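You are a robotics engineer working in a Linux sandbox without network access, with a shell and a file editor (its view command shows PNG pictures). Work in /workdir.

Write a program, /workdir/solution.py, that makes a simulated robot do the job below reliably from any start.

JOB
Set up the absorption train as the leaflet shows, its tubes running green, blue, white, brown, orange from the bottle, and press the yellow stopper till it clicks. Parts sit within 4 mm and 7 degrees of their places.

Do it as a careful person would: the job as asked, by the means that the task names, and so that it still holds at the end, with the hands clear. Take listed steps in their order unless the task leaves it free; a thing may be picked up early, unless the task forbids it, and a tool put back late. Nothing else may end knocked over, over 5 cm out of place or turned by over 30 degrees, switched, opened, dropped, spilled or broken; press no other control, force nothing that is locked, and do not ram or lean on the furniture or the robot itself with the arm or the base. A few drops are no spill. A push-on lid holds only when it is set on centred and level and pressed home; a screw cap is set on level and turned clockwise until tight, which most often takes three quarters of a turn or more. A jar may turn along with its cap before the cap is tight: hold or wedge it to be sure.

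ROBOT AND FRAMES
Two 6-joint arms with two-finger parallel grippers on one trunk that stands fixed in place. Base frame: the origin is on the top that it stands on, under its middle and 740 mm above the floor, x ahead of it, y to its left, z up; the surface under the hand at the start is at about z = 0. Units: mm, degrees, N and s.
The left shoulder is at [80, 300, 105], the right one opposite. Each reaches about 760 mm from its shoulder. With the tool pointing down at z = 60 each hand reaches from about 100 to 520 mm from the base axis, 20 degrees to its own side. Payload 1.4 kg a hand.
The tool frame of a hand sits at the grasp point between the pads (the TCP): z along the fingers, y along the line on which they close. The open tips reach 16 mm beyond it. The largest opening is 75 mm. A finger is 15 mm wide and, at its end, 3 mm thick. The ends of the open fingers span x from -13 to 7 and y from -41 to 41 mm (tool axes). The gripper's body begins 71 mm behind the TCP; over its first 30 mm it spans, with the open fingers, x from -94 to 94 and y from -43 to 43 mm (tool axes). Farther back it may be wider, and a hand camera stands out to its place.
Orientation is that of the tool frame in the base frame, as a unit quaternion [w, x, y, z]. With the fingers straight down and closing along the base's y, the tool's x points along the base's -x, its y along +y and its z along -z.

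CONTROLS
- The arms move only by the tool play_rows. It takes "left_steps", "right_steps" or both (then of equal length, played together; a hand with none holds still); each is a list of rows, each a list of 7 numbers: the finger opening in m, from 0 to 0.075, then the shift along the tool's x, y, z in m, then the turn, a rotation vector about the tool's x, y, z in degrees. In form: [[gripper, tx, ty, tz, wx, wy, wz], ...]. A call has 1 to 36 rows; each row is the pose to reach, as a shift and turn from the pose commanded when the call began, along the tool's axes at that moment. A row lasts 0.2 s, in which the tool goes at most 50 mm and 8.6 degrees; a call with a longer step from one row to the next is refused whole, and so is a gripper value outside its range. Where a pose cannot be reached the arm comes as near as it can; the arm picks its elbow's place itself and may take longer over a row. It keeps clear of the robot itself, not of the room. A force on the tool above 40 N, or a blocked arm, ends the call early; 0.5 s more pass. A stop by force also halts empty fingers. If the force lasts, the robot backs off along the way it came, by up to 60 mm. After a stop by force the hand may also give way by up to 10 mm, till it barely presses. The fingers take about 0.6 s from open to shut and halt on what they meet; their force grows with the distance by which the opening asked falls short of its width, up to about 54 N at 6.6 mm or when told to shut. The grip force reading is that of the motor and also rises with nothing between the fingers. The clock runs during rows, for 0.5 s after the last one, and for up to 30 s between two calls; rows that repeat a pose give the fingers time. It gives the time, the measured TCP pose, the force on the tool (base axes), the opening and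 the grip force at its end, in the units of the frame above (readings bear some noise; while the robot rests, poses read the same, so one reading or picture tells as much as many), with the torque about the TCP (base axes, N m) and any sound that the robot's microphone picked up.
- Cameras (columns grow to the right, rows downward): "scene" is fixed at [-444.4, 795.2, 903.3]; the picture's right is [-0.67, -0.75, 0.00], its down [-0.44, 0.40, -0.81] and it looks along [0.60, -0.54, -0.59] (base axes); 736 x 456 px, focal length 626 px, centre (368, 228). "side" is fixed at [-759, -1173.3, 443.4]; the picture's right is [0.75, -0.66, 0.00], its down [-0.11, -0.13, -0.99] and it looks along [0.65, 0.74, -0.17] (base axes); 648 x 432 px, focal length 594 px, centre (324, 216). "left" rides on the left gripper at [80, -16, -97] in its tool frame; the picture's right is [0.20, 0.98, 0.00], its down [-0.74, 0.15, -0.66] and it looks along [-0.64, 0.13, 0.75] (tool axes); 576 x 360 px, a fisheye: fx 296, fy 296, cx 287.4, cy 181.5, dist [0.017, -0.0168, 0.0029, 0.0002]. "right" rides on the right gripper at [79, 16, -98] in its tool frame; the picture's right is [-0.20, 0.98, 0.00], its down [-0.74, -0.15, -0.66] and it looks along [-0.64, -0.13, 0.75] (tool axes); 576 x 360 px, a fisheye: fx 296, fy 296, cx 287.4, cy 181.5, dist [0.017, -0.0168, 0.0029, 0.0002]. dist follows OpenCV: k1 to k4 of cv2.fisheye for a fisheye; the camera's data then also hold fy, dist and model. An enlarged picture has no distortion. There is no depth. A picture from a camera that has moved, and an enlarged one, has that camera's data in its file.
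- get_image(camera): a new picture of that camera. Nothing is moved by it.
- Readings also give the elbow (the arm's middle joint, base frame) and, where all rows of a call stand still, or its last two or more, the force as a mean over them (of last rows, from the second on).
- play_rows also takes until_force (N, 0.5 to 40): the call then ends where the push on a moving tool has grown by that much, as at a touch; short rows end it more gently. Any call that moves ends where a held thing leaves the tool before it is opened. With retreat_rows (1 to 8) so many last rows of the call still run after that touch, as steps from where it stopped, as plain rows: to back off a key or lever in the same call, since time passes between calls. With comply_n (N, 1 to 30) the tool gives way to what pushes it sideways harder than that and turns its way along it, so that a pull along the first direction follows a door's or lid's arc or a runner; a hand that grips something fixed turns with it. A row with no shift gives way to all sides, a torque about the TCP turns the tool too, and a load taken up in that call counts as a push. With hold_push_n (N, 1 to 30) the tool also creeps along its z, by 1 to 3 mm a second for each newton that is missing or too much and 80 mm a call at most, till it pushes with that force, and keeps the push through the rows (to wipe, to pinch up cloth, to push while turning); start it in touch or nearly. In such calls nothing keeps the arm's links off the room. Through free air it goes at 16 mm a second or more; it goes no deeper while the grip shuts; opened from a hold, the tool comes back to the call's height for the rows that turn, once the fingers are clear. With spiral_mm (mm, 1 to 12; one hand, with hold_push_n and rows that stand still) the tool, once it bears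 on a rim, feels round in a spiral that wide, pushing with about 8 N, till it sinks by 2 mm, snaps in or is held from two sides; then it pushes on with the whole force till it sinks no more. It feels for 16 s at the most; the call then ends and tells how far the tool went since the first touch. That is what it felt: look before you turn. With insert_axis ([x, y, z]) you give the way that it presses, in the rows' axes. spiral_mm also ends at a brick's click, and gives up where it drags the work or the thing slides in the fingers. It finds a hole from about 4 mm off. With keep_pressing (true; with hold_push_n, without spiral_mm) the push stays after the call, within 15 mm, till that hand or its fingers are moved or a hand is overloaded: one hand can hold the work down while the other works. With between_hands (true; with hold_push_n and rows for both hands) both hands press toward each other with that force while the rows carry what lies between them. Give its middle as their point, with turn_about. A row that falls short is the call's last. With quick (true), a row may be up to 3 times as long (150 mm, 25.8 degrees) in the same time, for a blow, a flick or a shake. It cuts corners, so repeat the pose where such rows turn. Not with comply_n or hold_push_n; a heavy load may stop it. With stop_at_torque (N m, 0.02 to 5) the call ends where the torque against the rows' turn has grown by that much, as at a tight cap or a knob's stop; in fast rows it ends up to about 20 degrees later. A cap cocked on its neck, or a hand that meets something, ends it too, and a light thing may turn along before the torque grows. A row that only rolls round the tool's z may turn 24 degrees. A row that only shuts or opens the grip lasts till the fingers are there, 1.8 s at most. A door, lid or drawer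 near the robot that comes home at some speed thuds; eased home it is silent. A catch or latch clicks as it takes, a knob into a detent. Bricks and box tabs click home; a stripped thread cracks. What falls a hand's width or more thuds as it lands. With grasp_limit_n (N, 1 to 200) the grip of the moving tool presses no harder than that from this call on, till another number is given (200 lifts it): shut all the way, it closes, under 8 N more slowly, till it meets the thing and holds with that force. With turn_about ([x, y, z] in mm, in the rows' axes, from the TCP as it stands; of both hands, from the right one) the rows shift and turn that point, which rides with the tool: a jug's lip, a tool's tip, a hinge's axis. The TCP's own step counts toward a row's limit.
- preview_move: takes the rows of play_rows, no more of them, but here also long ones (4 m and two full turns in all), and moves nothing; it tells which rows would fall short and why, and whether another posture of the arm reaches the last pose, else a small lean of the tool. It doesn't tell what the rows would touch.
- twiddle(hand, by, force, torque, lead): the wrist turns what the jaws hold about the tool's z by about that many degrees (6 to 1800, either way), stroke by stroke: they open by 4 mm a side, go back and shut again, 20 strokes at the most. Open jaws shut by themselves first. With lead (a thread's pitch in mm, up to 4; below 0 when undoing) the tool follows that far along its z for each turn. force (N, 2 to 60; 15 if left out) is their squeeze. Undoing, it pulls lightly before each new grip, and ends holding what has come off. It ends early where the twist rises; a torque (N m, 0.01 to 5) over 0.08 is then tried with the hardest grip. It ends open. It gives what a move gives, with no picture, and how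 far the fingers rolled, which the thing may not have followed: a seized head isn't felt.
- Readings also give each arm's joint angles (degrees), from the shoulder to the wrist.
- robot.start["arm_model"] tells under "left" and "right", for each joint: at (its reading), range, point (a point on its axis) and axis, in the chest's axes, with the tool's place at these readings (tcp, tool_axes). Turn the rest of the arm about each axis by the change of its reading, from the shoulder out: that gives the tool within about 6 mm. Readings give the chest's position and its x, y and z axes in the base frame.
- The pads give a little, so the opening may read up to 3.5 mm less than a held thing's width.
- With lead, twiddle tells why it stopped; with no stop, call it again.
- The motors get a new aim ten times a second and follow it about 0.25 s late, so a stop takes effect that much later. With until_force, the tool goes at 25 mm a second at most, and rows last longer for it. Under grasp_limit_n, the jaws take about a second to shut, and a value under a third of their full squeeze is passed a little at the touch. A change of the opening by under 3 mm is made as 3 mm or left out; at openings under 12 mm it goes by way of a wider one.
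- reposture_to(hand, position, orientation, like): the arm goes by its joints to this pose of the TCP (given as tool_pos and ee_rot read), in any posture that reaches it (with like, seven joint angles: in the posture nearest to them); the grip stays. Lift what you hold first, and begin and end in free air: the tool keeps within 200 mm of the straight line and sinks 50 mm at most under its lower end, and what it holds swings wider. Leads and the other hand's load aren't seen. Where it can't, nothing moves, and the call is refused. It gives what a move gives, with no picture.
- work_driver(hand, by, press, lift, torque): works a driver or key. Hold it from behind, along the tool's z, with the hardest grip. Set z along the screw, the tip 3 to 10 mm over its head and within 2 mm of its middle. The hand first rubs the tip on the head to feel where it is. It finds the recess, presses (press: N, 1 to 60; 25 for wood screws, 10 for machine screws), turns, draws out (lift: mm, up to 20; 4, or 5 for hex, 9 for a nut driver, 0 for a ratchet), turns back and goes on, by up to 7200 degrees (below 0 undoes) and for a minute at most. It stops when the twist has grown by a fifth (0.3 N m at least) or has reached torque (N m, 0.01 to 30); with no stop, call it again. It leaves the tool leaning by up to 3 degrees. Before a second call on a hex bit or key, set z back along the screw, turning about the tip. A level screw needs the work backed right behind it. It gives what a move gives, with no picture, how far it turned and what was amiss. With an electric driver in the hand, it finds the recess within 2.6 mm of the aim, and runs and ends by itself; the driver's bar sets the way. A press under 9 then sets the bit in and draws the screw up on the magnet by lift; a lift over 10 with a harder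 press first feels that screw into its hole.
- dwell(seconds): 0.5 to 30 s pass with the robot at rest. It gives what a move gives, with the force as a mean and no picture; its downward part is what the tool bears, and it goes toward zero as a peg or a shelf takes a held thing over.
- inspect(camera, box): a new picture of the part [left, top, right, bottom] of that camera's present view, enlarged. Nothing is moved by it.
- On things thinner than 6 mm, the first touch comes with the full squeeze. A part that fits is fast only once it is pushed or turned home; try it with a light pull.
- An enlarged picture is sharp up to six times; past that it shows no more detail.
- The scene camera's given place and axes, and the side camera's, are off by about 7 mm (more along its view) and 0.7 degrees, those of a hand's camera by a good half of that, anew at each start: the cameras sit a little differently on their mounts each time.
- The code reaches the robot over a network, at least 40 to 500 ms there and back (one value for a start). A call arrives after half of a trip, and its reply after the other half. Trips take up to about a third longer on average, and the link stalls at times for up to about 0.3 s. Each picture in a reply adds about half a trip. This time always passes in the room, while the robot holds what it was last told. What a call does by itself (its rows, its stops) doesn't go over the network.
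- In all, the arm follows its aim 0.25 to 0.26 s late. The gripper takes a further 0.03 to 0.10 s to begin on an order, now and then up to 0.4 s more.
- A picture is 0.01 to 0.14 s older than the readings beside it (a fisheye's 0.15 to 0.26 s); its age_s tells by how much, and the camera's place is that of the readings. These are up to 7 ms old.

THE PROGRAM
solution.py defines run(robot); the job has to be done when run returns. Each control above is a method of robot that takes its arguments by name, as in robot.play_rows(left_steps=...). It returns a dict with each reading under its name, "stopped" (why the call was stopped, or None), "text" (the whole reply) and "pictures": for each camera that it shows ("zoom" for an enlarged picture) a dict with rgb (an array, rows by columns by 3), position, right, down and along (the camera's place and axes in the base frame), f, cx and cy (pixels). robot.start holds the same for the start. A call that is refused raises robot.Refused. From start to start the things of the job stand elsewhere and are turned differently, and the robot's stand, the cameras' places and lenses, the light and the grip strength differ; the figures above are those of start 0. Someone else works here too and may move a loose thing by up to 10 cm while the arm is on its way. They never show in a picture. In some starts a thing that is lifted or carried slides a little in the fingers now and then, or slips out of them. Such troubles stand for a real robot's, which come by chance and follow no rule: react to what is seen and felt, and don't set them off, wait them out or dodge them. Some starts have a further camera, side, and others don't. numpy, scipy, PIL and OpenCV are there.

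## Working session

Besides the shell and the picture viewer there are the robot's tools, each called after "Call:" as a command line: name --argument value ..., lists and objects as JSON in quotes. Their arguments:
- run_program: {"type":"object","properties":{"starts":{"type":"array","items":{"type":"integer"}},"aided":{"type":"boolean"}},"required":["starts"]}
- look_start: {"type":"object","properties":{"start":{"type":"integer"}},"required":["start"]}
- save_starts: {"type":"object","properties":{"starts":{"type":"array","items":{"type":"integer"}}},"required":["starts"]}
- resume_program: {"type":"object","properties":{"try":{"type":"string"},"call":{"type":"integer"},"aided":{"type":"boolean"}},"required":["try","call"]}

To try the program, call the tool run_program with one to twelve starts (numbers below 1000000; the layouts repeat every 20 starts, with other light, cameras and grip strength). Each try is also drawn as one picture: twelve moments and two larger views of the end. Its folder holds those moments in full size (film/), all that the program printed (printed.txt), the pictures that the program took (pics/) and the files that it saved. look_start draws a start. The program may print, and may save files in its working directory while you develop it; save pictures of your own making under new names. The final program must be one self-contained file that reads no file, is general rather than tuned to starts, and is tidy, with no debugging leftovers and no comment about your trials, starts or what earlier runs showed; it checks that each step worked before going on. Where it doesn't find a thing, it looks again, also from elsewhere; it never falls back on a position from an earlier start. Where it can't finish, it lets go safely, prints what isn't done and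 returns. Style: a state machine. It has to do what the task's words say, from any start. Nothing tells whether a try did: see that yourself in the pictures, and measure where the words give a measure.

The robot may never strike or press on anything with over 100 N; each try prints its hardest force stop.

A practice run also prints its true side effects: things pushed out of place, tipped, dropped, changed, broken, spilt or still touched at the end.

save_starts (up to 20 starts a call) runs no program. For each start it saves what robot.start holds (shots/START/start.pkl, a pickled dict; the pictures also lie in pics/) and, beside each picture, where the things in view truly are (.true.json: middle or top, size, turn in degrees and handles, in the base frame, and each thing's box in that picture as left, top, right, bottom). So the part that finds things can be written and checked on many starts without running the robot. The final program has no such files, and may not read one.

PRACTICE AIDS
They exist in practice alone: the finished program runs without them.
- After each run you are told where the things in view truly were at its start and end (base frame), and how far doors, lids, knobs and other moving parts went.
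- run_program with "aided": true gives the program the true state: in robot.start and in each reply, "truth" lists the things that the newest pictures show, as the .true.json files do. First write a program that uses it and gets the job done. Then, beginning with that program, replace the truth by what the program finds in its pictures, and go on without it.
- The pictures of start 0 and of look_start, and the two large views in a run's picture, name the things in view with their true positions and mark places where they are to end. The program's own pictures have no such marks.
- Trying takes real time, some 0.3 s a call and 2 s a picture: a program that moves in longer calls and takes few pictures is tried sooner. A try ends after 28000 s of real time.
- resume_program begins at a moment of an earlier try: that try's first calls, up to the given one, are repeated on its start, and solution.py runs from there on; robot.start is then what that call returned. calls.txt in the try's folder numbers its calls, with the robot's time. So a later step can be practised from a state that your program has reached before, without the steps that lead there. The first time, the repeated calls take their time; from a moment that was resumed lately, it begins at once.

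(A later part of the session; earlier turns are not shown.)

View /workdir/tmp/a.png

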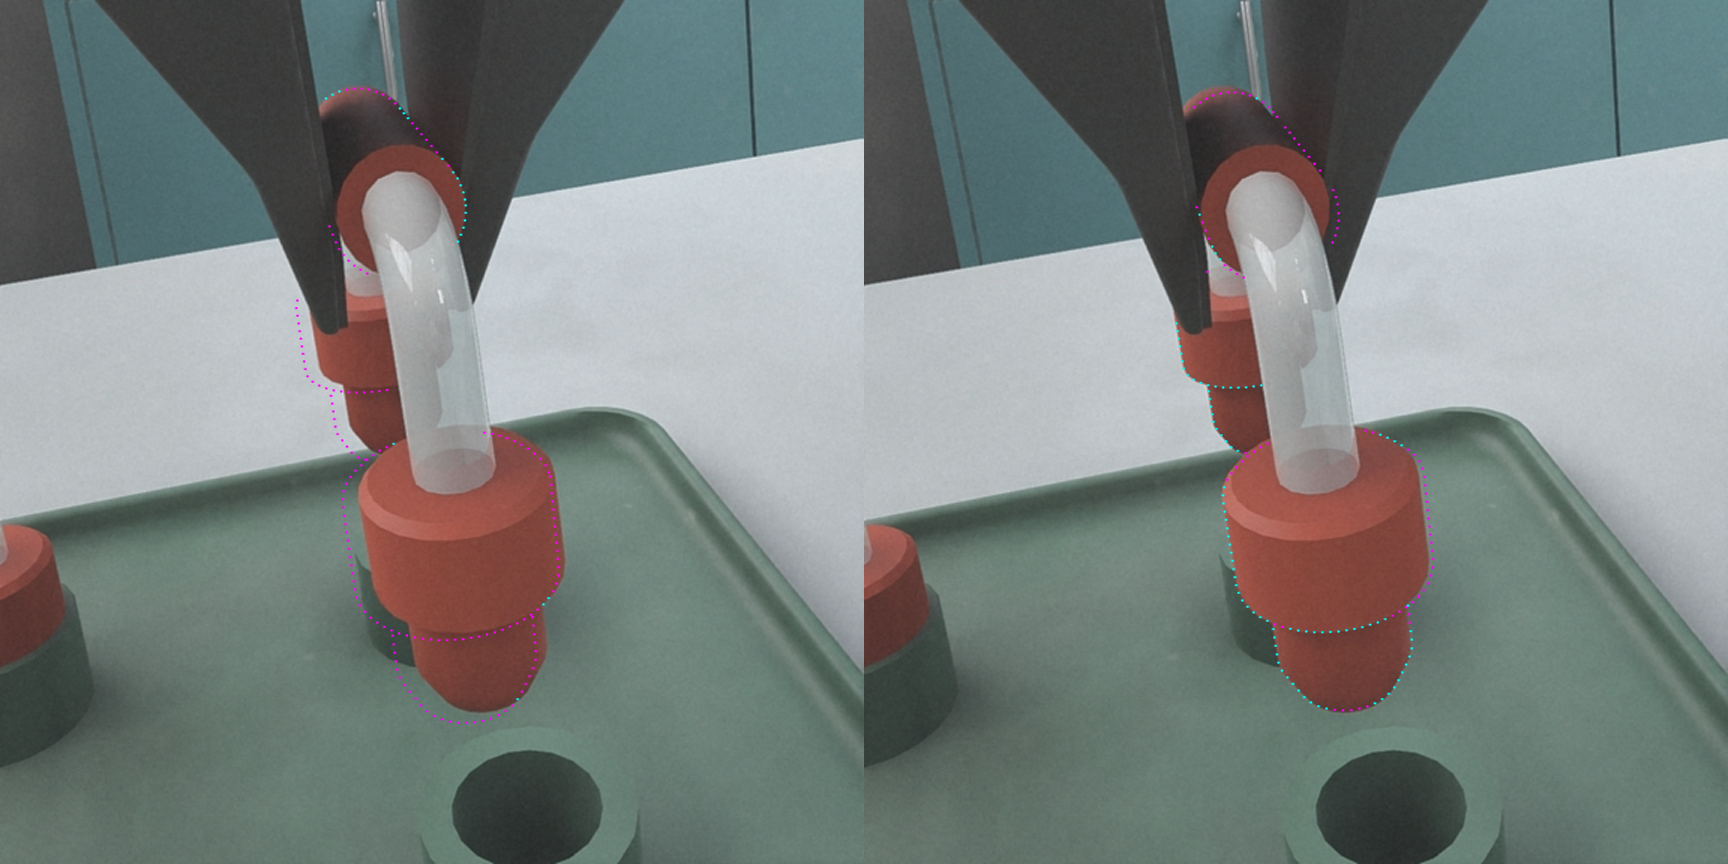

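```bash
cd /workdir && ls && wc -l src/*.py dev/*.py && cat src/a_geometry.py src/b_shapes.py
```

```text
dev
pics
runs
shots
solution.py
src
start0
tmp
   97 src/a_geometry.py
  224 src/b_shapes.py
  142 src/c_vision.py
  127 src/d_arm.py
  147 src/e_world.py
  168 src/f_planning.py
  104 src/g_motion.py
  306 src/h_task.py
   32 dev/base.py
    6 dev/build.py
   36 dev/dry.py
   26 dev/exp.py
   38 dev/kin.py
   16 dev/lay.py
   49 dev/load.py
   14 dev/m.py
   12 dev/mont.py
    4 dev/sub.py
  111 dev/tail.py
  125 dev/vis.py
 1784 total
"""Set up the absorption train as the leaflet shows.

The arms' readings are some millimetres and degrees off, so all fine work is
done by sight.  Edge models of the kit are fitted to the hand cameras'
pictures, and one Kalman filter holds the places of all things together with
the errors of both arms.  A state machine takes the parts one by one:
look, grasp, carry, align, insert, release, check.

Units are mm, degrees and N.  Poses are 4 x 4 matrices.
"""
import enum
import functools
import itertools

import cv2
import numpy as np
from numpy.linalg import inv, norm
from scipy.spatial import ConvexHull, cKDTree
from scipy.spatial.transform import Rotation

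RANDOM = np.random.default_rng(0)


# ----------------------------------------------------------------- geometry

def pose(rotation, position):
    matrix = np.eye(4)
    matrix[:3, :3] = Rotation.from_matrix(rotation).as_matrix()
    matrix[:3, 3] = position
    return matrix


def exp(steps):
    """Pose (or poses) from a shift and a rotation vector."""
    steps = np.asarray(steps, float)
    matrix = np.zeros(steps.shape[:-1] + (4, 4))
    matrix[..., :3, :3] = Rotation.from_rotvec(steps[..., 3:], degrees=True).as_matrix()
    matrix[..., :3, 3] = steps[..., :3]
    matrix[..., 3, 3] = 1
    return matrix


def log(matrix):
    turned = Rotation.from_matrix(matrix[..., :3, :3]).as_rotvec(degrees=True)
    return np.concatenate([matrix[..., :3, 3], turned], axis=-1)


def shift(x=0.0, y=0.0, z=0.0):
    return exp([x, y, z, 0, 0, 0])


def turn(x=0.0, y=0.0, z=0.0):
    return exp([0, 0, 0, x, y, z])


def rotate(matrix, vectors):
    return vectors @ np.swapaxes(matrix[..., :3, :3], -1, -2)


def apply(matrix, points):
    return rotate(matrix, points) + matrix[..., None, :3, 3]


def unit(vectors):
    return vectors / (norm(vectors, axis=-1, keepdims=True) + 1e-9)


def angle(a, b):
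    return np.degrees(np.arccos(np.clip(unit(a) @ unit(b), -1, 1)))


def heading(vector):
    return np.degrees(np.arctan2(vector[1], vector[0]))


def difference(a, b):
    """Shift and turn, in base axes, that take the pose a to the pose b."""
    return np.r_[b[:3, 3] - a[:3, 3], log(b @ inv(a))[3:]]


def displaced(matrix, step):
    """The pose moved by a shift and a turn in base axes."""
    return pose(exp(step)[:3, :3] @ matrix[:3, :3], matrix[:3, 3] + step[:3])


def between(a, b, stride, swing):
    """Evenly spaced poses on the straight way from a to b, without a."""
    step = log(inv(a) @ b)
    count = int(max(norm(step[:3]) / stride, norm(step[3:]) / swing)) + 1
    return a @ exp(np.arange(1, count + 1)[:, None] / count * step)


def pointing(azimuth, tilt):
    """The tool leaning from straight down toward an azimuth, its fingers closing level."""
    return turn(z=azimuth) @ turn(y=180 - tilt)


# ------------------------------------------------------- models of the things

# What grows across an edge toward its inner side, as weights of red, green and blue.
ANY = (0.0, 0.0, 0.0)
LIGHT = (0.58, 0.58, 0.58)
DARK = (-0.58, -0.58, -0.58)
RED = (0.8, -0.5, -0.3)
YELLOW = (0.45, 0.35, -0.8)

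ROUND = 32
PITCH = 50.0            # from slot to slot in the rack, and from plug to plug on a bridge
NECK = 19.0             # from the middle of a tube or the bottle to either socket
HEIGHT = 120.0          # of a tube and of the bottle
PLUG = 12.0             # how far a plug goes into a socket
RACK_FLOOR, RACK_TOP = 17.0, 81.0
TRAY_FLOOR, STAND_TOP, CUP_TOP = 4.0, 53.5, 17.0
STAND_SLOTS = [shift(46.0 * i, 0, TRAY_FLOOR) for i in range(-2, 3)]
BRIDGE_CUPS = [(58, -85), (58, -25), (-58, -85), (-58, -25), (-58, 35)]
GUARD_CUP, FUNNEL_CUP, STOPPER_CUP = (50, 95), (-50, 95), (58, 35)


def circle(radius, z, x=0.0, y=0.0):
    around = np.arange(ROUND) * 2 * np.pi / ROUND
    return np.c_[x + radius * np.cos(around), y + radius * np.sin(around), np.full(ROUND, z)]


def rectangle(length, width, z, x=0.0, y=0.0):
    corners = np.array([(-1, -1, 0), (1, -1, 0), (1, 1, 0), (-1, 1, 0)])
    return corners * (length / 2, width / 2, 0) + (x, y, z)


class Piece:
    """A convex solid.  With a cue its outline is an edge to look for, except between seam points."""

    def __init__(self, points, cue=None, seams=None, hides=True):
        self.points = np.asarray(points, float)
        self.cue, self.hides = cue, hides
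        self.seams = np.zeros(len(self.points), int) if seams is None else seams
        self.centre = (self.points.max(0) + self.points.min(0)) / 2
        self.radius = norm(self.points - self.centre, axis=1).max()
        self.planes = np.unique(ConvexHull(self.points).equations.round(3), axis=0)

    def outline(self, eye):
        """The outline seen from the eye, counter-clockwise, as starts and ends of segments."""
        along = unit(self.centre - eye)
        right = unit(np.cross(along, (0.013, 0.021, 1)))
        seen = (self.points - eye) @ np.c_[right, np.cross(right, along), along]
        if seen[:, 2].min() < 5:
            return np.zeros((0, 3)), np.zeros((0, 3))
        first = cv2.convexHull(np.float32(1000 * seen[:, :2] / seen[:, 2:]), returnPoints=False)[:, 0]
        second = np.roll(first, -1)
        real = (self.seams[first] == 0) | (self.seams[first] != self.seams[second])
        return self.points[first[real]], self.points[second[real]]

    def blocks(self, eye, points):
        """For each point, whether the piece lies between it and the eye."""
        height = self.planes[:, :3] @ eye + self.planes[:, 3] + 0.1
        rate = (points - eye) @ self.planes[:, :3].T
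        crossing = -height / np.where(np.abs(rate) < 1e-9, 1e-9, rate)
        enters = np.where(rate < 0, crossing, 0).max(1)
        leaves = np.where(rate >= 0, crossing, 1).min(1)
        return enters < np.minimum(leaves, 0.997)


def lathe(profile, cue=None, x=0.0, y=0.0, place=np.eye(4), seams=(), hides=True):
    """A convex turned solid from (height, radius) pairs; seams are rings that show no edge."""
    points = np.vstack([circle(radius, z, x, y) for z, radius in profile])
    marks = np.repeat([i + 1 if i in seams else 0 for i in range(len(profile))], ROUND)
    return Piece(apply(place, points), cue, marks, hides)


def block(length, width, low, high, cue=None, x=0.0, y=0.0, corner=0.0, bevel=0.0, hides=True):
    """A box with rounded upright corners and bevelled top and bottom."""
    layers = [(low, bevel), (low + 0.3 * bevel, 0.3 * bevel), (low + bevel, 0),
              (high - bevel, 0), (high - 0.3 * bevel, 0.3 * bevel), (high, bevel)]
    points = [circle(corner - inset, z, cx, cy)[::2] for z, inset in layers
              for cx, cy, _ in rectangle(length - 2 * corner, width - 2 * corner, 0, x, y)]
    points = np.unique(np.vstack(points).round(3), axis=0)
    return Piece(points[ConvexHull(points).vertices], cue, hides=hides)


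def cover(pieces, gap):
    """Points that cover the surfaces of the pieces, about a gap apart."""
    found = []
    for piece in pieces:
        for corners in piece.points[ConvexHull(piece.points).simplices]:
            n = int(1.5 * norm(corners - np.roll(corners, 1, 0), axis=1).max() / gap) + 1
            i, j = np.triu_indices(n + 1)
            found.append(np.c_[i, j - i, n - j] / n @ corners)
    found = np.vstack(found)
    found = found[np.argsort(-norm(found - found.mean(0), axis=1))]
    return found[np.unique(np.floor(found / gap) @ (1, 1e3, 1e6), return_index=True)[1]]


class Shape:
    """Convex pieces, and closed level lines (with their cues) that show from above."""

    def __init__(self, pieces, lines=()):
        self.pieces, self.lines = list(pieces), list(lines)

    def __add__(self, other):
        return Shape(self.pieces + other.pieces, self.lines + other.lines)

    def edges(self, eye, spacing):
        """Rows of point, direction and cue along the edges, an angle of spacing (rad) apart."""
        runs = [(*piece.outline(eye), piece.cue) for piece in self.pieces if piece.cue]
        runs += [(line, np.roll(line, -1, 0), cue) for line, cue in self.lines if eye[2] > line[0, 2] + 8]
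        rows = [np.zeros((0, 9))]
        for start, end, cue in runs:
            reach = np.r_[0, np.cumsum(norm(unit(end - eye) - unit(start - eye), axis=1))]
            marks = np.arange(spacing / 2, reach[-1], spacing)
            i = np.searchsorted(reach, marks) - 1
            share = (marks - reach[i]) / (reach[i + 1] - reach[i])
            step = end[i] - start[i]
            rows.append(np.c_[start[i] + share[:, None] * step, unit(step), np.tile(cue, (len(i), 1))])
        return np.vstack(rows)

    def skin(self):
        return cover(self.pieces, 5)


def socket(top, y=0.0):
    return Shape([lathe([(top - 14, 10.5), (top, 10.5)], ANY, y=y, seams=[1])],
                 [(circle(10.5, top, y=y), LIGHT), (circle(8.3, top, y=y), DARK)])


def plug(cue, x=0.0):
    return Shape([lathe([(0, 5.15), (3, 6.6), (PLUG, 6.6)], cue, x, seams=[2]),
                  lathe([(PLUG, 9.45), (21.15, 9.45), (22, 8.6)], cue, x)])


def tube_shape():
    limbs = [lathe([(27, 8), (106, 8)], ANY, y=y, seams=[0, 1]) for y in (-NECK, NECK)]
    bend = Piece([point for a in range(0, 181, 30)
                  for point in apply(shift(z=27) @ turn(x=-a), circle(8, 0, y=NECK)[::4])])
    return Shape(limbs + [bend]) + socket(HEIGHT, -NECK) + socket(HEIGHT, NECK)


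def bottle_shape():
    body = block(40.3, 62.4, 0, 86.5, ANY, corner=5.3, bevel=3.3, hides=False)
    filling = block(34, 56, 2.5, 18.6, LIGHT, corner=4, bevel=3)
    necks = [lathe([(92, 8.6), (106, 8.6)], ANY, y=y, seams=[0, 1], hides=False) for y in (-NECK, NECK)]
    return Shape([body, filling] + necks) + socket(HEIGHT, -NECK) + socket(HEIGHT, NECK)


def bridge_shape():
    sleeve = lathe([(-15, 6.45), (15, 6.45)], RED, place=shift(z=44.1) @ turn(y=90))
    legs = [Piece(np.vstack([circle(4, 22, x), circle(4, 40, x), circle(4, 48, 0.7 * x)]))
            for x in (-PITCH / 2, PITCH / 2)]
    return Shape([sleeve] + legs) + plug(RED, -PITCH / 2) + plug(RED, PITCH / 2)


def funnel_shape():
    bulb = lathe([(40, 4), (62, 17), (78.7, 17), (88, 10.7)], ANY, seams=[0, 3])
    cock = lathe([(-13.3, 4.1), (13.3, 4.1)], ANY, place=shift(z=33) @ turn(y=90))
    return Shape([bulb, cock, lathe([(22, 4), (40, 4)])]) + plug(DARK) + socket(104)


def guard_shape():
    return Shape([lathe([(22, 5.6), (30, 8.8), (70, 8.8), (76, 4.1)], ANY, seams=[0]),
                  lathe([(76, 3.4), (88, 3.4)], ANY, seams=[0])]) + plug(DARK)


def stopper_shape():
    return Shape([lathe([(22, 8), (30.2, 8), (31, 7.2)], ANY, seams=[0])]) + plug(ANY)


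def rack_shape():
    holes = [rectangle(41.2, 63.4, RACK_TOP, -2.5 * PITCH)]
    holes += [rectangle(17, 55, RACK_TOP, (i - 1.5) * PITCH) for i in range(5)]
    return Shape([block(315.8, 79.8, RACK_FLOOR, RACK_TOP), block(324, 100, 0, 15, DARK, corner=2, bevel=1.5)],
                 [(hole, DARK) for hole in holes] + [(rectangle(315.8, 79.8, RACK_TOP), LIGHT)])


def stand_shape():
    holes = [(rectangle(18.3, 56.5, STAND_TOP, slot[0, 3]), ANY) for slot in STAND_SLOTS]
    return Shape([block(225, 80, TRAY_FLOOR, STAND_TOP),
                  block(250.4, 260.6, 0, 9, DARK, y=-50, corner=12, bevel=2, hides=False)],
                 holes + [(rectangle(225.4, 80.4, STAND_TOP), ANY)])


def tray_shape():
    spots = [(x + side * PITCH / 2, y) for x, y in BRIDGE_CUPS for side in (-1, 1)]
    spots += [GUARD_CUP, FUNNEL_CUP, STOPPER_CUP]
    cups = [lathe([(TRAY_FLOOR, 11), (CUP_TOP, 11)], DARK, x, y, seams=[1]) for x, y in spots]
    return Shape(cups + [block(250, 260, 0, 9, DARK, corner=12, bevel=2, hides=False)])


TUBE, BOTTLE, BRIDGE = tube_shape(), bottle_shape(), bridge_shape()
FUNNEL, GUARD, STOPPER = funnel_shape(), guard_shape(), stopper_shape()
RACK, STAND, TRAY = rack_shape(), stand_shape(), tray_shape()

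# A finger as (x, thickness, z) in tool axes, from its tip back.
FINGER = [[(6, 2.8, 15), (-6.1, 2.8, 15), (6.1, 6.3, -5), (-23, 6.3, -5)],
          [(6.1, 6.3, -5), (-23, 6.3, -5), (9, 24, -62), (-62, 10, -62)]]
HAND_BODY = [block(70, 96, -95, -71, x=-10), lathe([(-200, 33), (-92, 33)]), block(80, 70, -215, -135, x=-45)]



class Fingers(Shape):
    """A hand at a given opening.  The fingertips' edges tie its camera to the tool."""

    def __init__(self, opening):
        self.half = opening / 2
        super().__init__(Piece([(x, side * (self.half + y), z) for x, thick, z in part for y in (0, thick)])
                         for part in FINGER for side in (-1, 1))

    def edges(self, eye, spacing):
        corners = np.array([(6.1, 6.3, -5), (6, 2.8, 15), (6, 0, 15), (-6.1, 0, 15), (-31.7, 0.7, -15)])
        rows = []
        for side in (-1, 1):
            line = (corners + (0, self.half, 0)) * (1, side, 1)
            for start, end, count in zip(line, line[1:], (12, 3, 6, 16)):
                points = start + (np.arange(count)[:, None] + 0.5) / count * (end - start)
                rows.append(np.c_[points, np.tile(np.r_[side * unit(end - start), DARK], (count, 1))])
        return np.vstack(rows)


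FINGER_SKIN, BODY_SKIN = cover(Fingers(0).pieces[1::2], 5), cover(HAND_BODY, 14)
CAMERA_SKIN = cover([lathe([(-22, 14), (3, 14)])], 7)
TRUNK_SKIN = cover([lathe([(0, 50), (500, 35)])] + [lathe([(0, 50), (110, 50)], x=60, y=y) for y in (-300, 300)], 10)
```

```bash
cd /workdir && cat src/c_vision.py src/d_arm.py
```

```text
# ------------------------------------------------------------------- vision

class Shot:
    """A picture with its camera, and the fitting of edge models to it."""

    def __init__(self, picture):
        self.rgb, self.focal = picture["rgb"], picture["f"]
        self.middle = np.array([picture["cx"], picture["cy"]]) - 0.5
        self.bend = picture["dist"] if picture.get("model") == "fisheye" else None
        self.place = pose(np.c_[picture["right"], picture["down"], picture["along"]], picture["position"])
        self.size = np.array(self.rgb.shape[1::-1])
        image = np.float32(self.rgb)
        self.image = image / (cv2.GaussianBlur(image.mean(2), (0, 0), 10)[..., None] + 30)
        self.sharp = cv2.GaussianBlur(self.image, (0, 0), 0.9)
        grain = np.median(norm(self.sharp[:, 1:] - self.sharp[:, :-1], axis=2))
        self.faint = max(0.008, 1.3 * grain)
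        self.slopes = {}

    def pixels(self, points):
        if self.bend is None:
            return points[..., :2] / np.maximum(points[..., 2:], 1) * self.focal + self.middle
        aside = np.hypot(points[..., :1], points[..., 1:2]) + 1e-6
        off_axis = np.minimum(np.arctan2(aside, points[..., 2:]), 1.5)
        square = off_axis * off_axis
        k1, k2, k3, k4 = map(float, self.bend)
        bent = off_axis * (1 + square * (k1 + square * (k2 + square * (k3 + square * k4))))
        return points[..., :2] * (bent * self.focal / aside) + self.middle

    def inside(self, pixels, margin=3):
        x, y = pixels[..., 0], pixels[..., 1]
        return (x > margin) & (y > margin) & (x < self.size[0] - 1 - margin) & (y < self.size[1] - 1 - margin)

    def project(self, view, edges):
        """Pixels of the edge points and their inward normals, for one view or many."""
        points = apply(view, edges[:, :3])
        pixels = self.pixels(points)
        along = unit(self.pixels(points + 0.3 * rotate(view, edges[:, 3:6])) - pixels)
        return pixels, along[..., ::-1] * (1, -1)

    @staticmethod
    def response(change, cues):
        """How much a change of colour looks like the expected edge."""
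        signed = np.einsum("...c,...c->...", change, cues)
        return np.where(cues.any(-1), signed, np.sqrt(np.einsum("...c,...c->...", change, change)))

    def score(self, views, edges, blur):
        """For each view, how well the edges lie on the picture's at this blur (0 to 1)."""
        if blur not in self.slopes:
            soft = cv2.GaussianBlur(self.image, (0, 0), blur)
            self.slopes[blur] = np.stack(np.gradient(soft, axis=(1, 0)), axis=2) * np.float32(blur ** 0.8)
        cues, scores = np.float32(edges[:, 6:]), []
        for part in np.array_split(views, len(views) * len(edges) // 100000 + 1):
            pixels, normals = self.project(part, edges)
            seen = self.inside(pixels)
            x, y = np.moveaxis(np.int32(pixels * seen[..., None] + 0.5), -1, 0)
            slope, normals = self.slopes[blur][y, x], np.float32(normals)
            across = slope[..., 0, :] * normals[..., :1] + slope[..., 1, :] * normals[..., 1:]
            along = slope[..., 0, :] * normals[..., 1:] - slope[..., 1, :] * normals[..., :1]
            clear = np.maximum(self.response(across, cues) - 1.5 * np.abs(self.response(along, cues)), 0)
            scores.append((seen * clear / (clear + 2.5 * self.faint)).mean(1))
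        return np.concatenate(scores)

    def nearest_edges(self, pixels, normals, cues, reach):
        """Offset along each normal to the likeliest edge, and how clear that is (0 to 1)."""
        offsets = np.arange(-reach - 1, reach + 1.01, 0.5)
        grid = np.float32(pixels[:, None] + offsets[:, None] * normals[:, None])
        aside = np.float32(normals[:, None, ::-1] * (1, -1))
        profile = np.mean([cv2.remap(self.sharp, grid + np.float32(k) * aside, None, cv2.INTER_LINEAR,
                                     borderMode=cv2.BORDER_REPLICATE) for k in (-2, -1, 0, 1, 2)], axis=0)
        slope = self.response(profile[:, 2:] - profile[:, :-2], cues[:, None])
        before, here, after = slope[:, :-2], slope[:, 1:-1], slope[:, 2:]
        peaks = np.where((here >= before) & (here > after), np.maximum(here, 0), 0)
        offsets = offsets[2:-2]
        best = (np.arange(len(pixels)),
                np.argmax(peaks / (peaks + 4 * self.faint) * np.exp(-(offsets / reach) ** 2), axis=1))
        fine = 0.25 * (before - after)[best] / np.minimum((before - 2 * here + after)[best], -1e-9)
        clearness = np.clip(peaks[best] / self.faint - 0.7, 0, 1) * self.inside(pixels)
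        return offsets[best[1]] + np.clip(fine, -0.25, 0.25), clearness

    def sensitivity(self, view, step, edges):
        """How far each edge point moves along its normal with each part of the step."""
        pixels, normals = self.project(view @ exp(step), edges)
        moved = self.pixels(apply(view @ exp(step + 0.01 * np.eye(6)), edges[:, :3]))
        return pixels, normals, ((moved - pixels) * normals).sum(-1).T / 0.01

    def search(self, view, doubt, edges):
        """The likeliest few steps from the expected view, within the covariance doubt."""
        edges = edges[::len(edges) // 110 + 1]
        _, _, slopes = self.sensitivity(view, np.zeros(6), edges)
        grip = slopes.T @ slopes / len(edges)
        spreads = np.sqrt(np.abs(np.linalg.eigvals(grip @ doubt)))
        blurs = [blur for blur in (6.0, 3.0) if spreads.max() > 2.2 * blur] + [1.5]
        count = int(np.clip(60 * np.prod(1 + spreads / blurs[0]), 500, 50000))
        steps = 1.2 * RANDOM.normal(size=(count, 6)) @ np.linalg.cholesky(doubt).T
        weight = inv(doubt)

        def merit(tried, blur):
            return self.score(view @ exp(tried), edges, blur) - 0.002 * ((tried @ weight) * tried).sum(1)

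        keep = 60 if count > 10000 else 14
        steps = steps[np.argsort(-merit(steps, blurs[0]))[:keep]]
        for blur in blurs:
            for stride in (0.8, 0.5, 0.3):
                spread = np.linalg.cholesky(inv(weight + grip / blur ** 2)) * stride
                tried = steps[:, None] + RANDOM.normal(size=(len(steps), 30, 6)) @ spread.T
                tried[:, 0] = steps
                merits = merit(tried.reshape(-1, 6), blur).reshape(len(steps), -1)
                steps = tried[np.arange(len(steps)), merits.argmax(1)]
            steps = steps[np.argsort(-merits.max(1))[:max(8, len(steps) // 2)]]
        distinct = []
        for step in steps:
            if all((step - other) @ grip @ (step - other) > 4 for other in distinct):
                distinct.append(step)
        return distinct[:3]

    def polish(self, view, doubt, step, edges_at):
        """Fit closely.  Gives the step, its covariance, and the share and number of edge points found."""
        weight = inv(doubt)
        for reach in (5, 3.5, 2.5, 2):
            if reach in (5, 2.5):
                edges = edges_at(view @ exp(step))
            if len(edges) < 12:
                return step, doubt, 0.0, 0
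            pixels, normals, slopes = self.sensitivity(view, step, edges)
            offsets, clearness = self.nearest_edges(pixels, normals, edges[:, 6:], reach)
            change = np.zeros(6)
            for _ in range(6):
                misses = offsets - slopes @ change
                trust = 2 * clearness / (1 + (misses / (0.3 * reach)) ** 2) ** 2
                information = slopes.T @ (slopes * trust[:, None]) + weight
                change = np.linalg.solve(information, slopes.T @ (trust * offsets) - weight @ step)
            step = step + change
        found = clearness * np.exp(-(misses / 1.0) ** 2)
        return step, inv(information), found.mean(), found.sum()

    def colour(self, points):
        """The median colour at those of the points (camera axes) that are in the picture."""
        pixels = self.pixels(points)
        x, y = np.int32(pixels[self.inside(pixels)] + 0.5).T
        return np.median(self.rgb[y, x], axis=0) if len(x) > 5 else None


# --------------------------------------------------------------------- arms

JOINTS = [0, 1, 3, 4, 5, 6]
STIFFNESS = np.array([80, 80, 80, 10, 10, 10])      # N m per radian that a joint is held back
WIDE_OPEN = 75.0


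class Chain:
    """Kinematics of one arm, for many postures at once."""

    def __init__(self, start, side):
        model = start["arm_model"][side]
        chest = pose(np.transpose(start["chest axes"]), start["chest position"])
        self.zero = np.array(model["at"])[JOINTS]
        self.limits = np.array(model["range"])[JOINTS] + np.outer([0, 0, 1, 0, 0, 0], (10, 0))
        self.points = apply(chest, np.array(model["point"])[JOINTS])
        self.axes = unit(rotate(chest, np.array(model["axis"])[JOINTS]))
        self.tool = chest @ pose(np.transpose(model["tool_axes"]), model["tcp"])
        self.foot = self.points[0] * (1, 1, 0)

    def forward(self, angles):
        """Tool poses, and the points and axes of the joints."""
        link, points, axes = np.tile(np.eye(4), (len(angles), 1, 1)), [], []
        for point, axis, turned in zip(self.points, self.axes, (angles - self.zero).T):
            points.append(link[:, :3, :3] @ point + link[:, :3, 3])
            axes.append(link[:, :3, :3] @ axis)
            joint = exp(np.outer(turned, np.r_[0, 0, 0, axis]))
            joint[:, :3, 3] = point - joint[:, :3, :3] @ point
            link = link @ joint
        return link @ self.tool, np.stack(points, 1), np.stack(axes, 1)

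    def solve(self, goals):
        """Joint angles for the poses, and how many degrees they keep from the limits (below 0: out of reach)."""
        wrist = goals[:, :3, 3] - 165 * goals[:, :3, 2]
        outward = heading((goals[:, :3, 3] + 3 * wrist - 4 * self.foot).T)
        roll = (outward - heading(goals[:, :3, 1].T) + 270) % 360 - 180
        sense = self.axes[0, 2]
        angles = np.tile([0.0, 20, 70, 55, 90, 0], (len(goals), 1))
        angles[:, 0], angles[:, 5] = sense * outward, sense * np.clip(roll, -110, 110)
        for _ in range(22):
            tools, points, axes = self.forward(angles)
            turned = Rotation.from_matrix(goals[:, :3, :3] @ tools[:, :3, :3].swapaxes(1, 2)).as_rotvec()
            error = np.c_[goals[:, :3, 3] - tools[:, :3, 3], 200 * turned]
            if np.abs(error).max() < 0.05:
                break
            slopes = np.concatenate([np.cross(axes, tools[:, None, :3, 3] - points), 200 * axes], axis=2)
            step = np.linalg.solve(slopes @ slopes.swapaxes(1, 2) + 30 * np.eye(6), slopes @ error[..., None])[..., 0]
            angles += np.degrees(step / np.maximum(1, np.abs(step).max(1, keepdims=True) / 0.35))
        return angles, np.where(norm(error, axis=1) < 1, self.room(angles), -30)

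    def room(self, angles):
        return np.minimum(angles - self.limits[:, 0], self.limits[:, 1] - angles).min(1)

    def bearing(self, angles, force):
        """The joint angles to command for a tool that is held up at these angles to bear down with the force."""
        tools, points, axes = self.forward(angles)
        torques = np.cross(axes, tools[:, None, :3, 3] - points)[..., 2] * -force / 1000
        return angles + np.degrees(torques / STIFFNESS)

    def loads(self, angles):
        """Rough torques (N m) of the arm's own weight about its joints."""
        tools, points, axes = self.forward(angles)
        ends = np.concatenate([points[:, 1:], (tools[:, :3, 3] - 50 * tools[:, :3, 2])[:, None]], axis=1)
        middles, torques = (points + ends) / 2, np.zeros(angles.shape)
        for link, mass in enumerate((0, 1.3, 1.0, 0.4, 0.35, 0.6)):
            levers = middles[:, link, None] - points[:, :link + 1]
            torques[:, :link + 1] += (np.cross(levers, (0, 0, -0.0098 * mass)) * axes[:, :link + 1]).sum(-1)
        return torques


class Arm:
    """An arm's readings, and the errors that lie between them and the truth."""

    BASE, OFFSET, SAG, MOUNT, REST = slice(0, 6), slice(6, 12), slice(12, 18), slice(18, 24), slice(24, 30)
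    DOUBT = np.r_[6, 6, 6, 0.3, 0.3, 0.3, 1.5, 1.5, 1.5, 2.5, 2.5, 2.5, 0, 0.2, 0.2, 0.8, 0.8, 0,
                  4, 4, 4, 0.25, 0.25, 0.25, 0.8, 0.8, 0.8, 0.3, 0.3, 0.3]
    parent = None

    def __init__(self, start, side):
        self.name, self.chain = side, Chain(start, side)
        self.errors = np.zeros(len(self.DOUBT))
        self.take(start)
        self.fisheye = Shot(start["pictures"][side])
        self.lens, self.command = inv(self.read) @ self.fisheye.place, self.read
        self.opening, self.seen_at, self.lead = WIDE_OPEN, self.angles, np.zeros(6)

    def take(self, reply):
        w, x, y, z = reply[self.name + "_ee_rot"]
        self.read = pose(Rotation.from_quat([x, y, z, w]).as_matrix(), reply[self.name + "_tool_pos"])
        self.angles = np.array(reply[self.name + "_joint angles"])[JOINTS]
        self.width = reply[self.name + "_width"]
        self.force = np.array(reply[self.name + "_ft_force"])

    def learn_lead(self):
        """Note by how much the command has to lead the tool in free air."""
        self.lead = self.lead + 0.65 * (difference(self.read, self.command) - self.lead)

    def truth(self, reads, angles):
        """Where the tool truly is at these readings."""
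        bent = angles + self.errors[self.OFFSET] + self.errors[self.SAG] * self.chain.loads(angles)
        correction = self.chain.forward(bent)[0] @ inv(self.chain.forward(angles)[0])
        return exp(self.errors[self.BASE]) @ correction @ reads @ exp(self.errors[self.REST])

    def readings_for(self, goals):
        """The readings that put the tool truly at the goals, and the room left in the joints."""
        reads = inv(self.place() @ inv(self.read)) @ goals
        for _ in range(2):
            angles, room = self.chain.solve(reads)
            reads = reads @ inv(self.truth(reads, angles)) @ goals
        return reads, room

    def place(self):
        return self.truth(self.read[None], self.angles[None])[0]

    def eye(self):
        """The camera in the tool's frame."""
        return displaced(self.lens, self.errors[self.MOUNT])

    def nudge(self, step):
        self.errors = self.errors + step

    def hull(self, opening):
        """Points on the hand's surface, in the tool's frame."""
        finger = FINGER_SKIN + (0, opening / 2, 0)
        return np.vstack([finger, finger * (1, -1, 1), BODY_SKIN, apply(self.eye(), CAMERA_SKIN)])
```

```bash
cd /workdir && cat src/e_world.py
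```

```text
# -------------------------------------------------------------- world model

PICTURE_DOUBT = np.array([0.12, 0.12, 0.35, 0.2, 0.2, 0.1])     # of one fit, in camera axes
FOUND = 0.42                                                    # share of a model's edges that must show


class Thing:
    """Something with a shape, posed in the frame of its parent: a holder, a hand or the table (None)."""

    def __init__(self, name, shape, parent, local):
        self.name, self.shape, self.parent, self.local = name, shape, parent, local

    def place(self):
        return self.local if self.parent is None else self.parent.place() @ self.local

    def nudge(self, step):
        self.local = self.local @ exp(step)

    def lineage(self):
        return [self] + (self.parent.lineage() if isinstance(self.parent, Thing) else [self.parent] * bool(self.parent))


class World:
    """The arms and the things, with one covariance over all their errors."""

    def __init__(self, arms):
        self.arms, self.things, self.slots = arms, [], {}
        self.doubt = np.zeros((0, 0))
        self.unknown_below = 135.0
        for arm in arms:
            arm.fingers = Thing("fingers", None, arm, np.eye(4))
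            self.reset(arm, arm.DOUBT)
            self.reset(arm.fingers, np.zeros(6))

    def reset(self, owner, sigmas):
        """Forget what is known of the owner's errors, down to these standard deviations."""
        if owner not in self.slots:
            self.slots[owner] = np.arange(len(sigmas)) + len(self.doubt)
            self.doubt = np.pad(self.doubt, (0, len(sigmas)))
        slots = self.slots[owner]
        self.doubt[slots], self.doubt[:, slots] = 0, 0
        self.loosen(owner, sigmas)

    def loosen(self, owner, sigmas, pivot=0.0):
        """Allow for a further change; a thing turns about the height pivot on its axis."""
        spread = np.diag(np.array(sigmas, float))
        spread[0, 4], spread[1, 3] = -np.radians(sigmas[4]) * pivot, np.radians(sigmas[3]) * pivot
        self.doubt[np.ix_(self.slots[owner], self.slots[owner])] += spread @ spread.T

    def put(self, thing, parent, local, sigmas, pivot=0.0):
        thing.parent, thing.local = parent, local
        if thing not in self.things:
            self.things.append(thing)
        self.reset(thing, np.zeros(6))
        self.loosen(thing, sigmas, pivot)
        return thing

    def arm_moved(self, arm):
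        """The unexplained rest of an arm's error fades as its posture changes."""
        kept = np.exp(-max(norm(arm.angles - arm.seen_at), 0.5) / 30)
        slots = self.slots[arm][arm.REST]
        arm.errors[arm.REST] *= kept
        self.doubt[slots] *= kept
        self.doubt[:, slots] *= kept
        self.doubt[slots, slots] += (1 - kept ** 2) * arm.DOUBT[arm.REST] ** 2
        arm.seen_at = arm.angles

    @staticmethod
    def view(arm, thing):
        """The thing in the frame of the arm's camera."""
        if thing.parent is arm:
            return inv(arm.eye()) @ thing.local
        return inv(arm.place() @ arm.eye()) @ thing.place()

    def screens(self, arm, thing):
        """Every piece that may hide the thing from the arm's camera, each with its pose there."""
        solids = [(self.view(arm, other), other.shape.pieces) for other in self.things if other is not thing]
        solids.append((inv(arm.eye()), Fingers(arm.width + 1).pieces + HAND_BODY[:1]))
        return [(view, [piece for piece in pieces if piece.hides]) for view, pieces in solids]

    @staticmethod
    def unhidden(points, screens):
        """Which of the points (camera axes) have no piece before them."""
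        shown, rays = np.ones(len(points), bool), unit(points)
        for view, pieces in screens:
            back = inv(view)
            local = apply(back, points)
            for piece in pieces:
                centre = view[:3, :3] @ piece.centre + view[:3, 3]
                near = shown & (centre @ centre - (rays @ centre) ** 2 < piece.radius ** 2)
                if near.any():
                    shown[near] = ~piece.blocks(back[:3, 3], local[near])
        return shown

    def edges(self, shot, thing, view, screens, anywhere=False):
        """The edge points of the thing, and of what it holds if asked anywhere, that show in this view."""
        members = [other for other in self.things if other.parent is thing] if anywhere else []
        parts = [(np.eye(4), thing.shape)] + [(other.local, other.shape) for other in members]
        rows = []
        for local, shape in parts:
            found = shape.edges(inv(view @ local)[:3, 3], 5 / shot.focal)
            rows.append(np.c_[apply(local, found[:, :3]), rotate(local, found[:, 3:6]), found[:, 6:]])
        rows = np.vstack(rows)
        if screens is not None:
            rows = rows[shot.inside(shot.pixels(apply(view, rows[:, :3])))]
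        own = [(view @ local, [piece for piece in shape.pieces if piece.hides]) for local, shape in parts]
        return rows[self.unhidden(apply(view, rows[:, :3]), own + (screens or []))]

    def locate(self, arm, shot, thing, anywhere=False, least=FOUND):
        """Fit the thing to the picture and take that in.  Gives the share of its edges that showed, or 0."""
        view = self.view(arm, thing)
        owners = list(dict.fromkeys([arm] + thing.lineage()))
        slots, slopes = np.concatenate([self.slots[owner] for owner in owners]), []
        for owner in owners:
            for step in 0.01 * np.eye(len(self.slots[owner])):
                owner.nudge(step)
                slopes.append(log(inv(view) @ self.view(arm, thing)) / 0.01)
                owner.nudge(-step)
        slopes = np.transpose(slopes)
        screens = self.screens(arm, thing) if thing in self.things else []
        if anywhere:
            screens = screens[-1:]
        edges = self.edges(shot, thing, view, None if anywhere else screens, anywhere)
        if len(edges) < 12:
            return 0.0
        centre = shift(*apply(view, edges[:, :3]).mean(0))
        scale = np.r_[np.full(3, centre[2, 3] / 140), 1, 1, 1]
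        bias = log(inv(view) @ centre @ exp(np.diag(PICTURE_DOUBT * scale)) @ inv(centre) @ view)
        doubt = slopes @ self.doubt[np.ix_(slots, slots)] @ slopes.T + bias.T @ bias

        def edges_at(tried):
            return self.edges(shot, thing, tried, screens, anywhere)

        fits = [shot.polish(view, doubt, step, edges_at) for step in shot.search(view, doubt, edges)]
        step, left, share, count = max(fits, key=lambda fit: fit[2] * fit[3] - 0.5 * fit[0] @ inv(doubt) @ fit[0])
        if share < least or count < 14 or step @ inv(doubt) @ step > 60:
            return 0.0
        gain = self.doubt[:, slots] @ slopes.T @ inv(doubt)
        self.doubt = self.doubt - gain @ (doubt - left) @ gain.T
        expected = view @ exp(slopes @ gain[slots] @ step)
        for _ in range(2):
            for owner, own in self.slots.items():
                owner.nudge(gain[own] @ step)
            step = log(inv(self.view(arm, thing)) @ expected)
        return share
```

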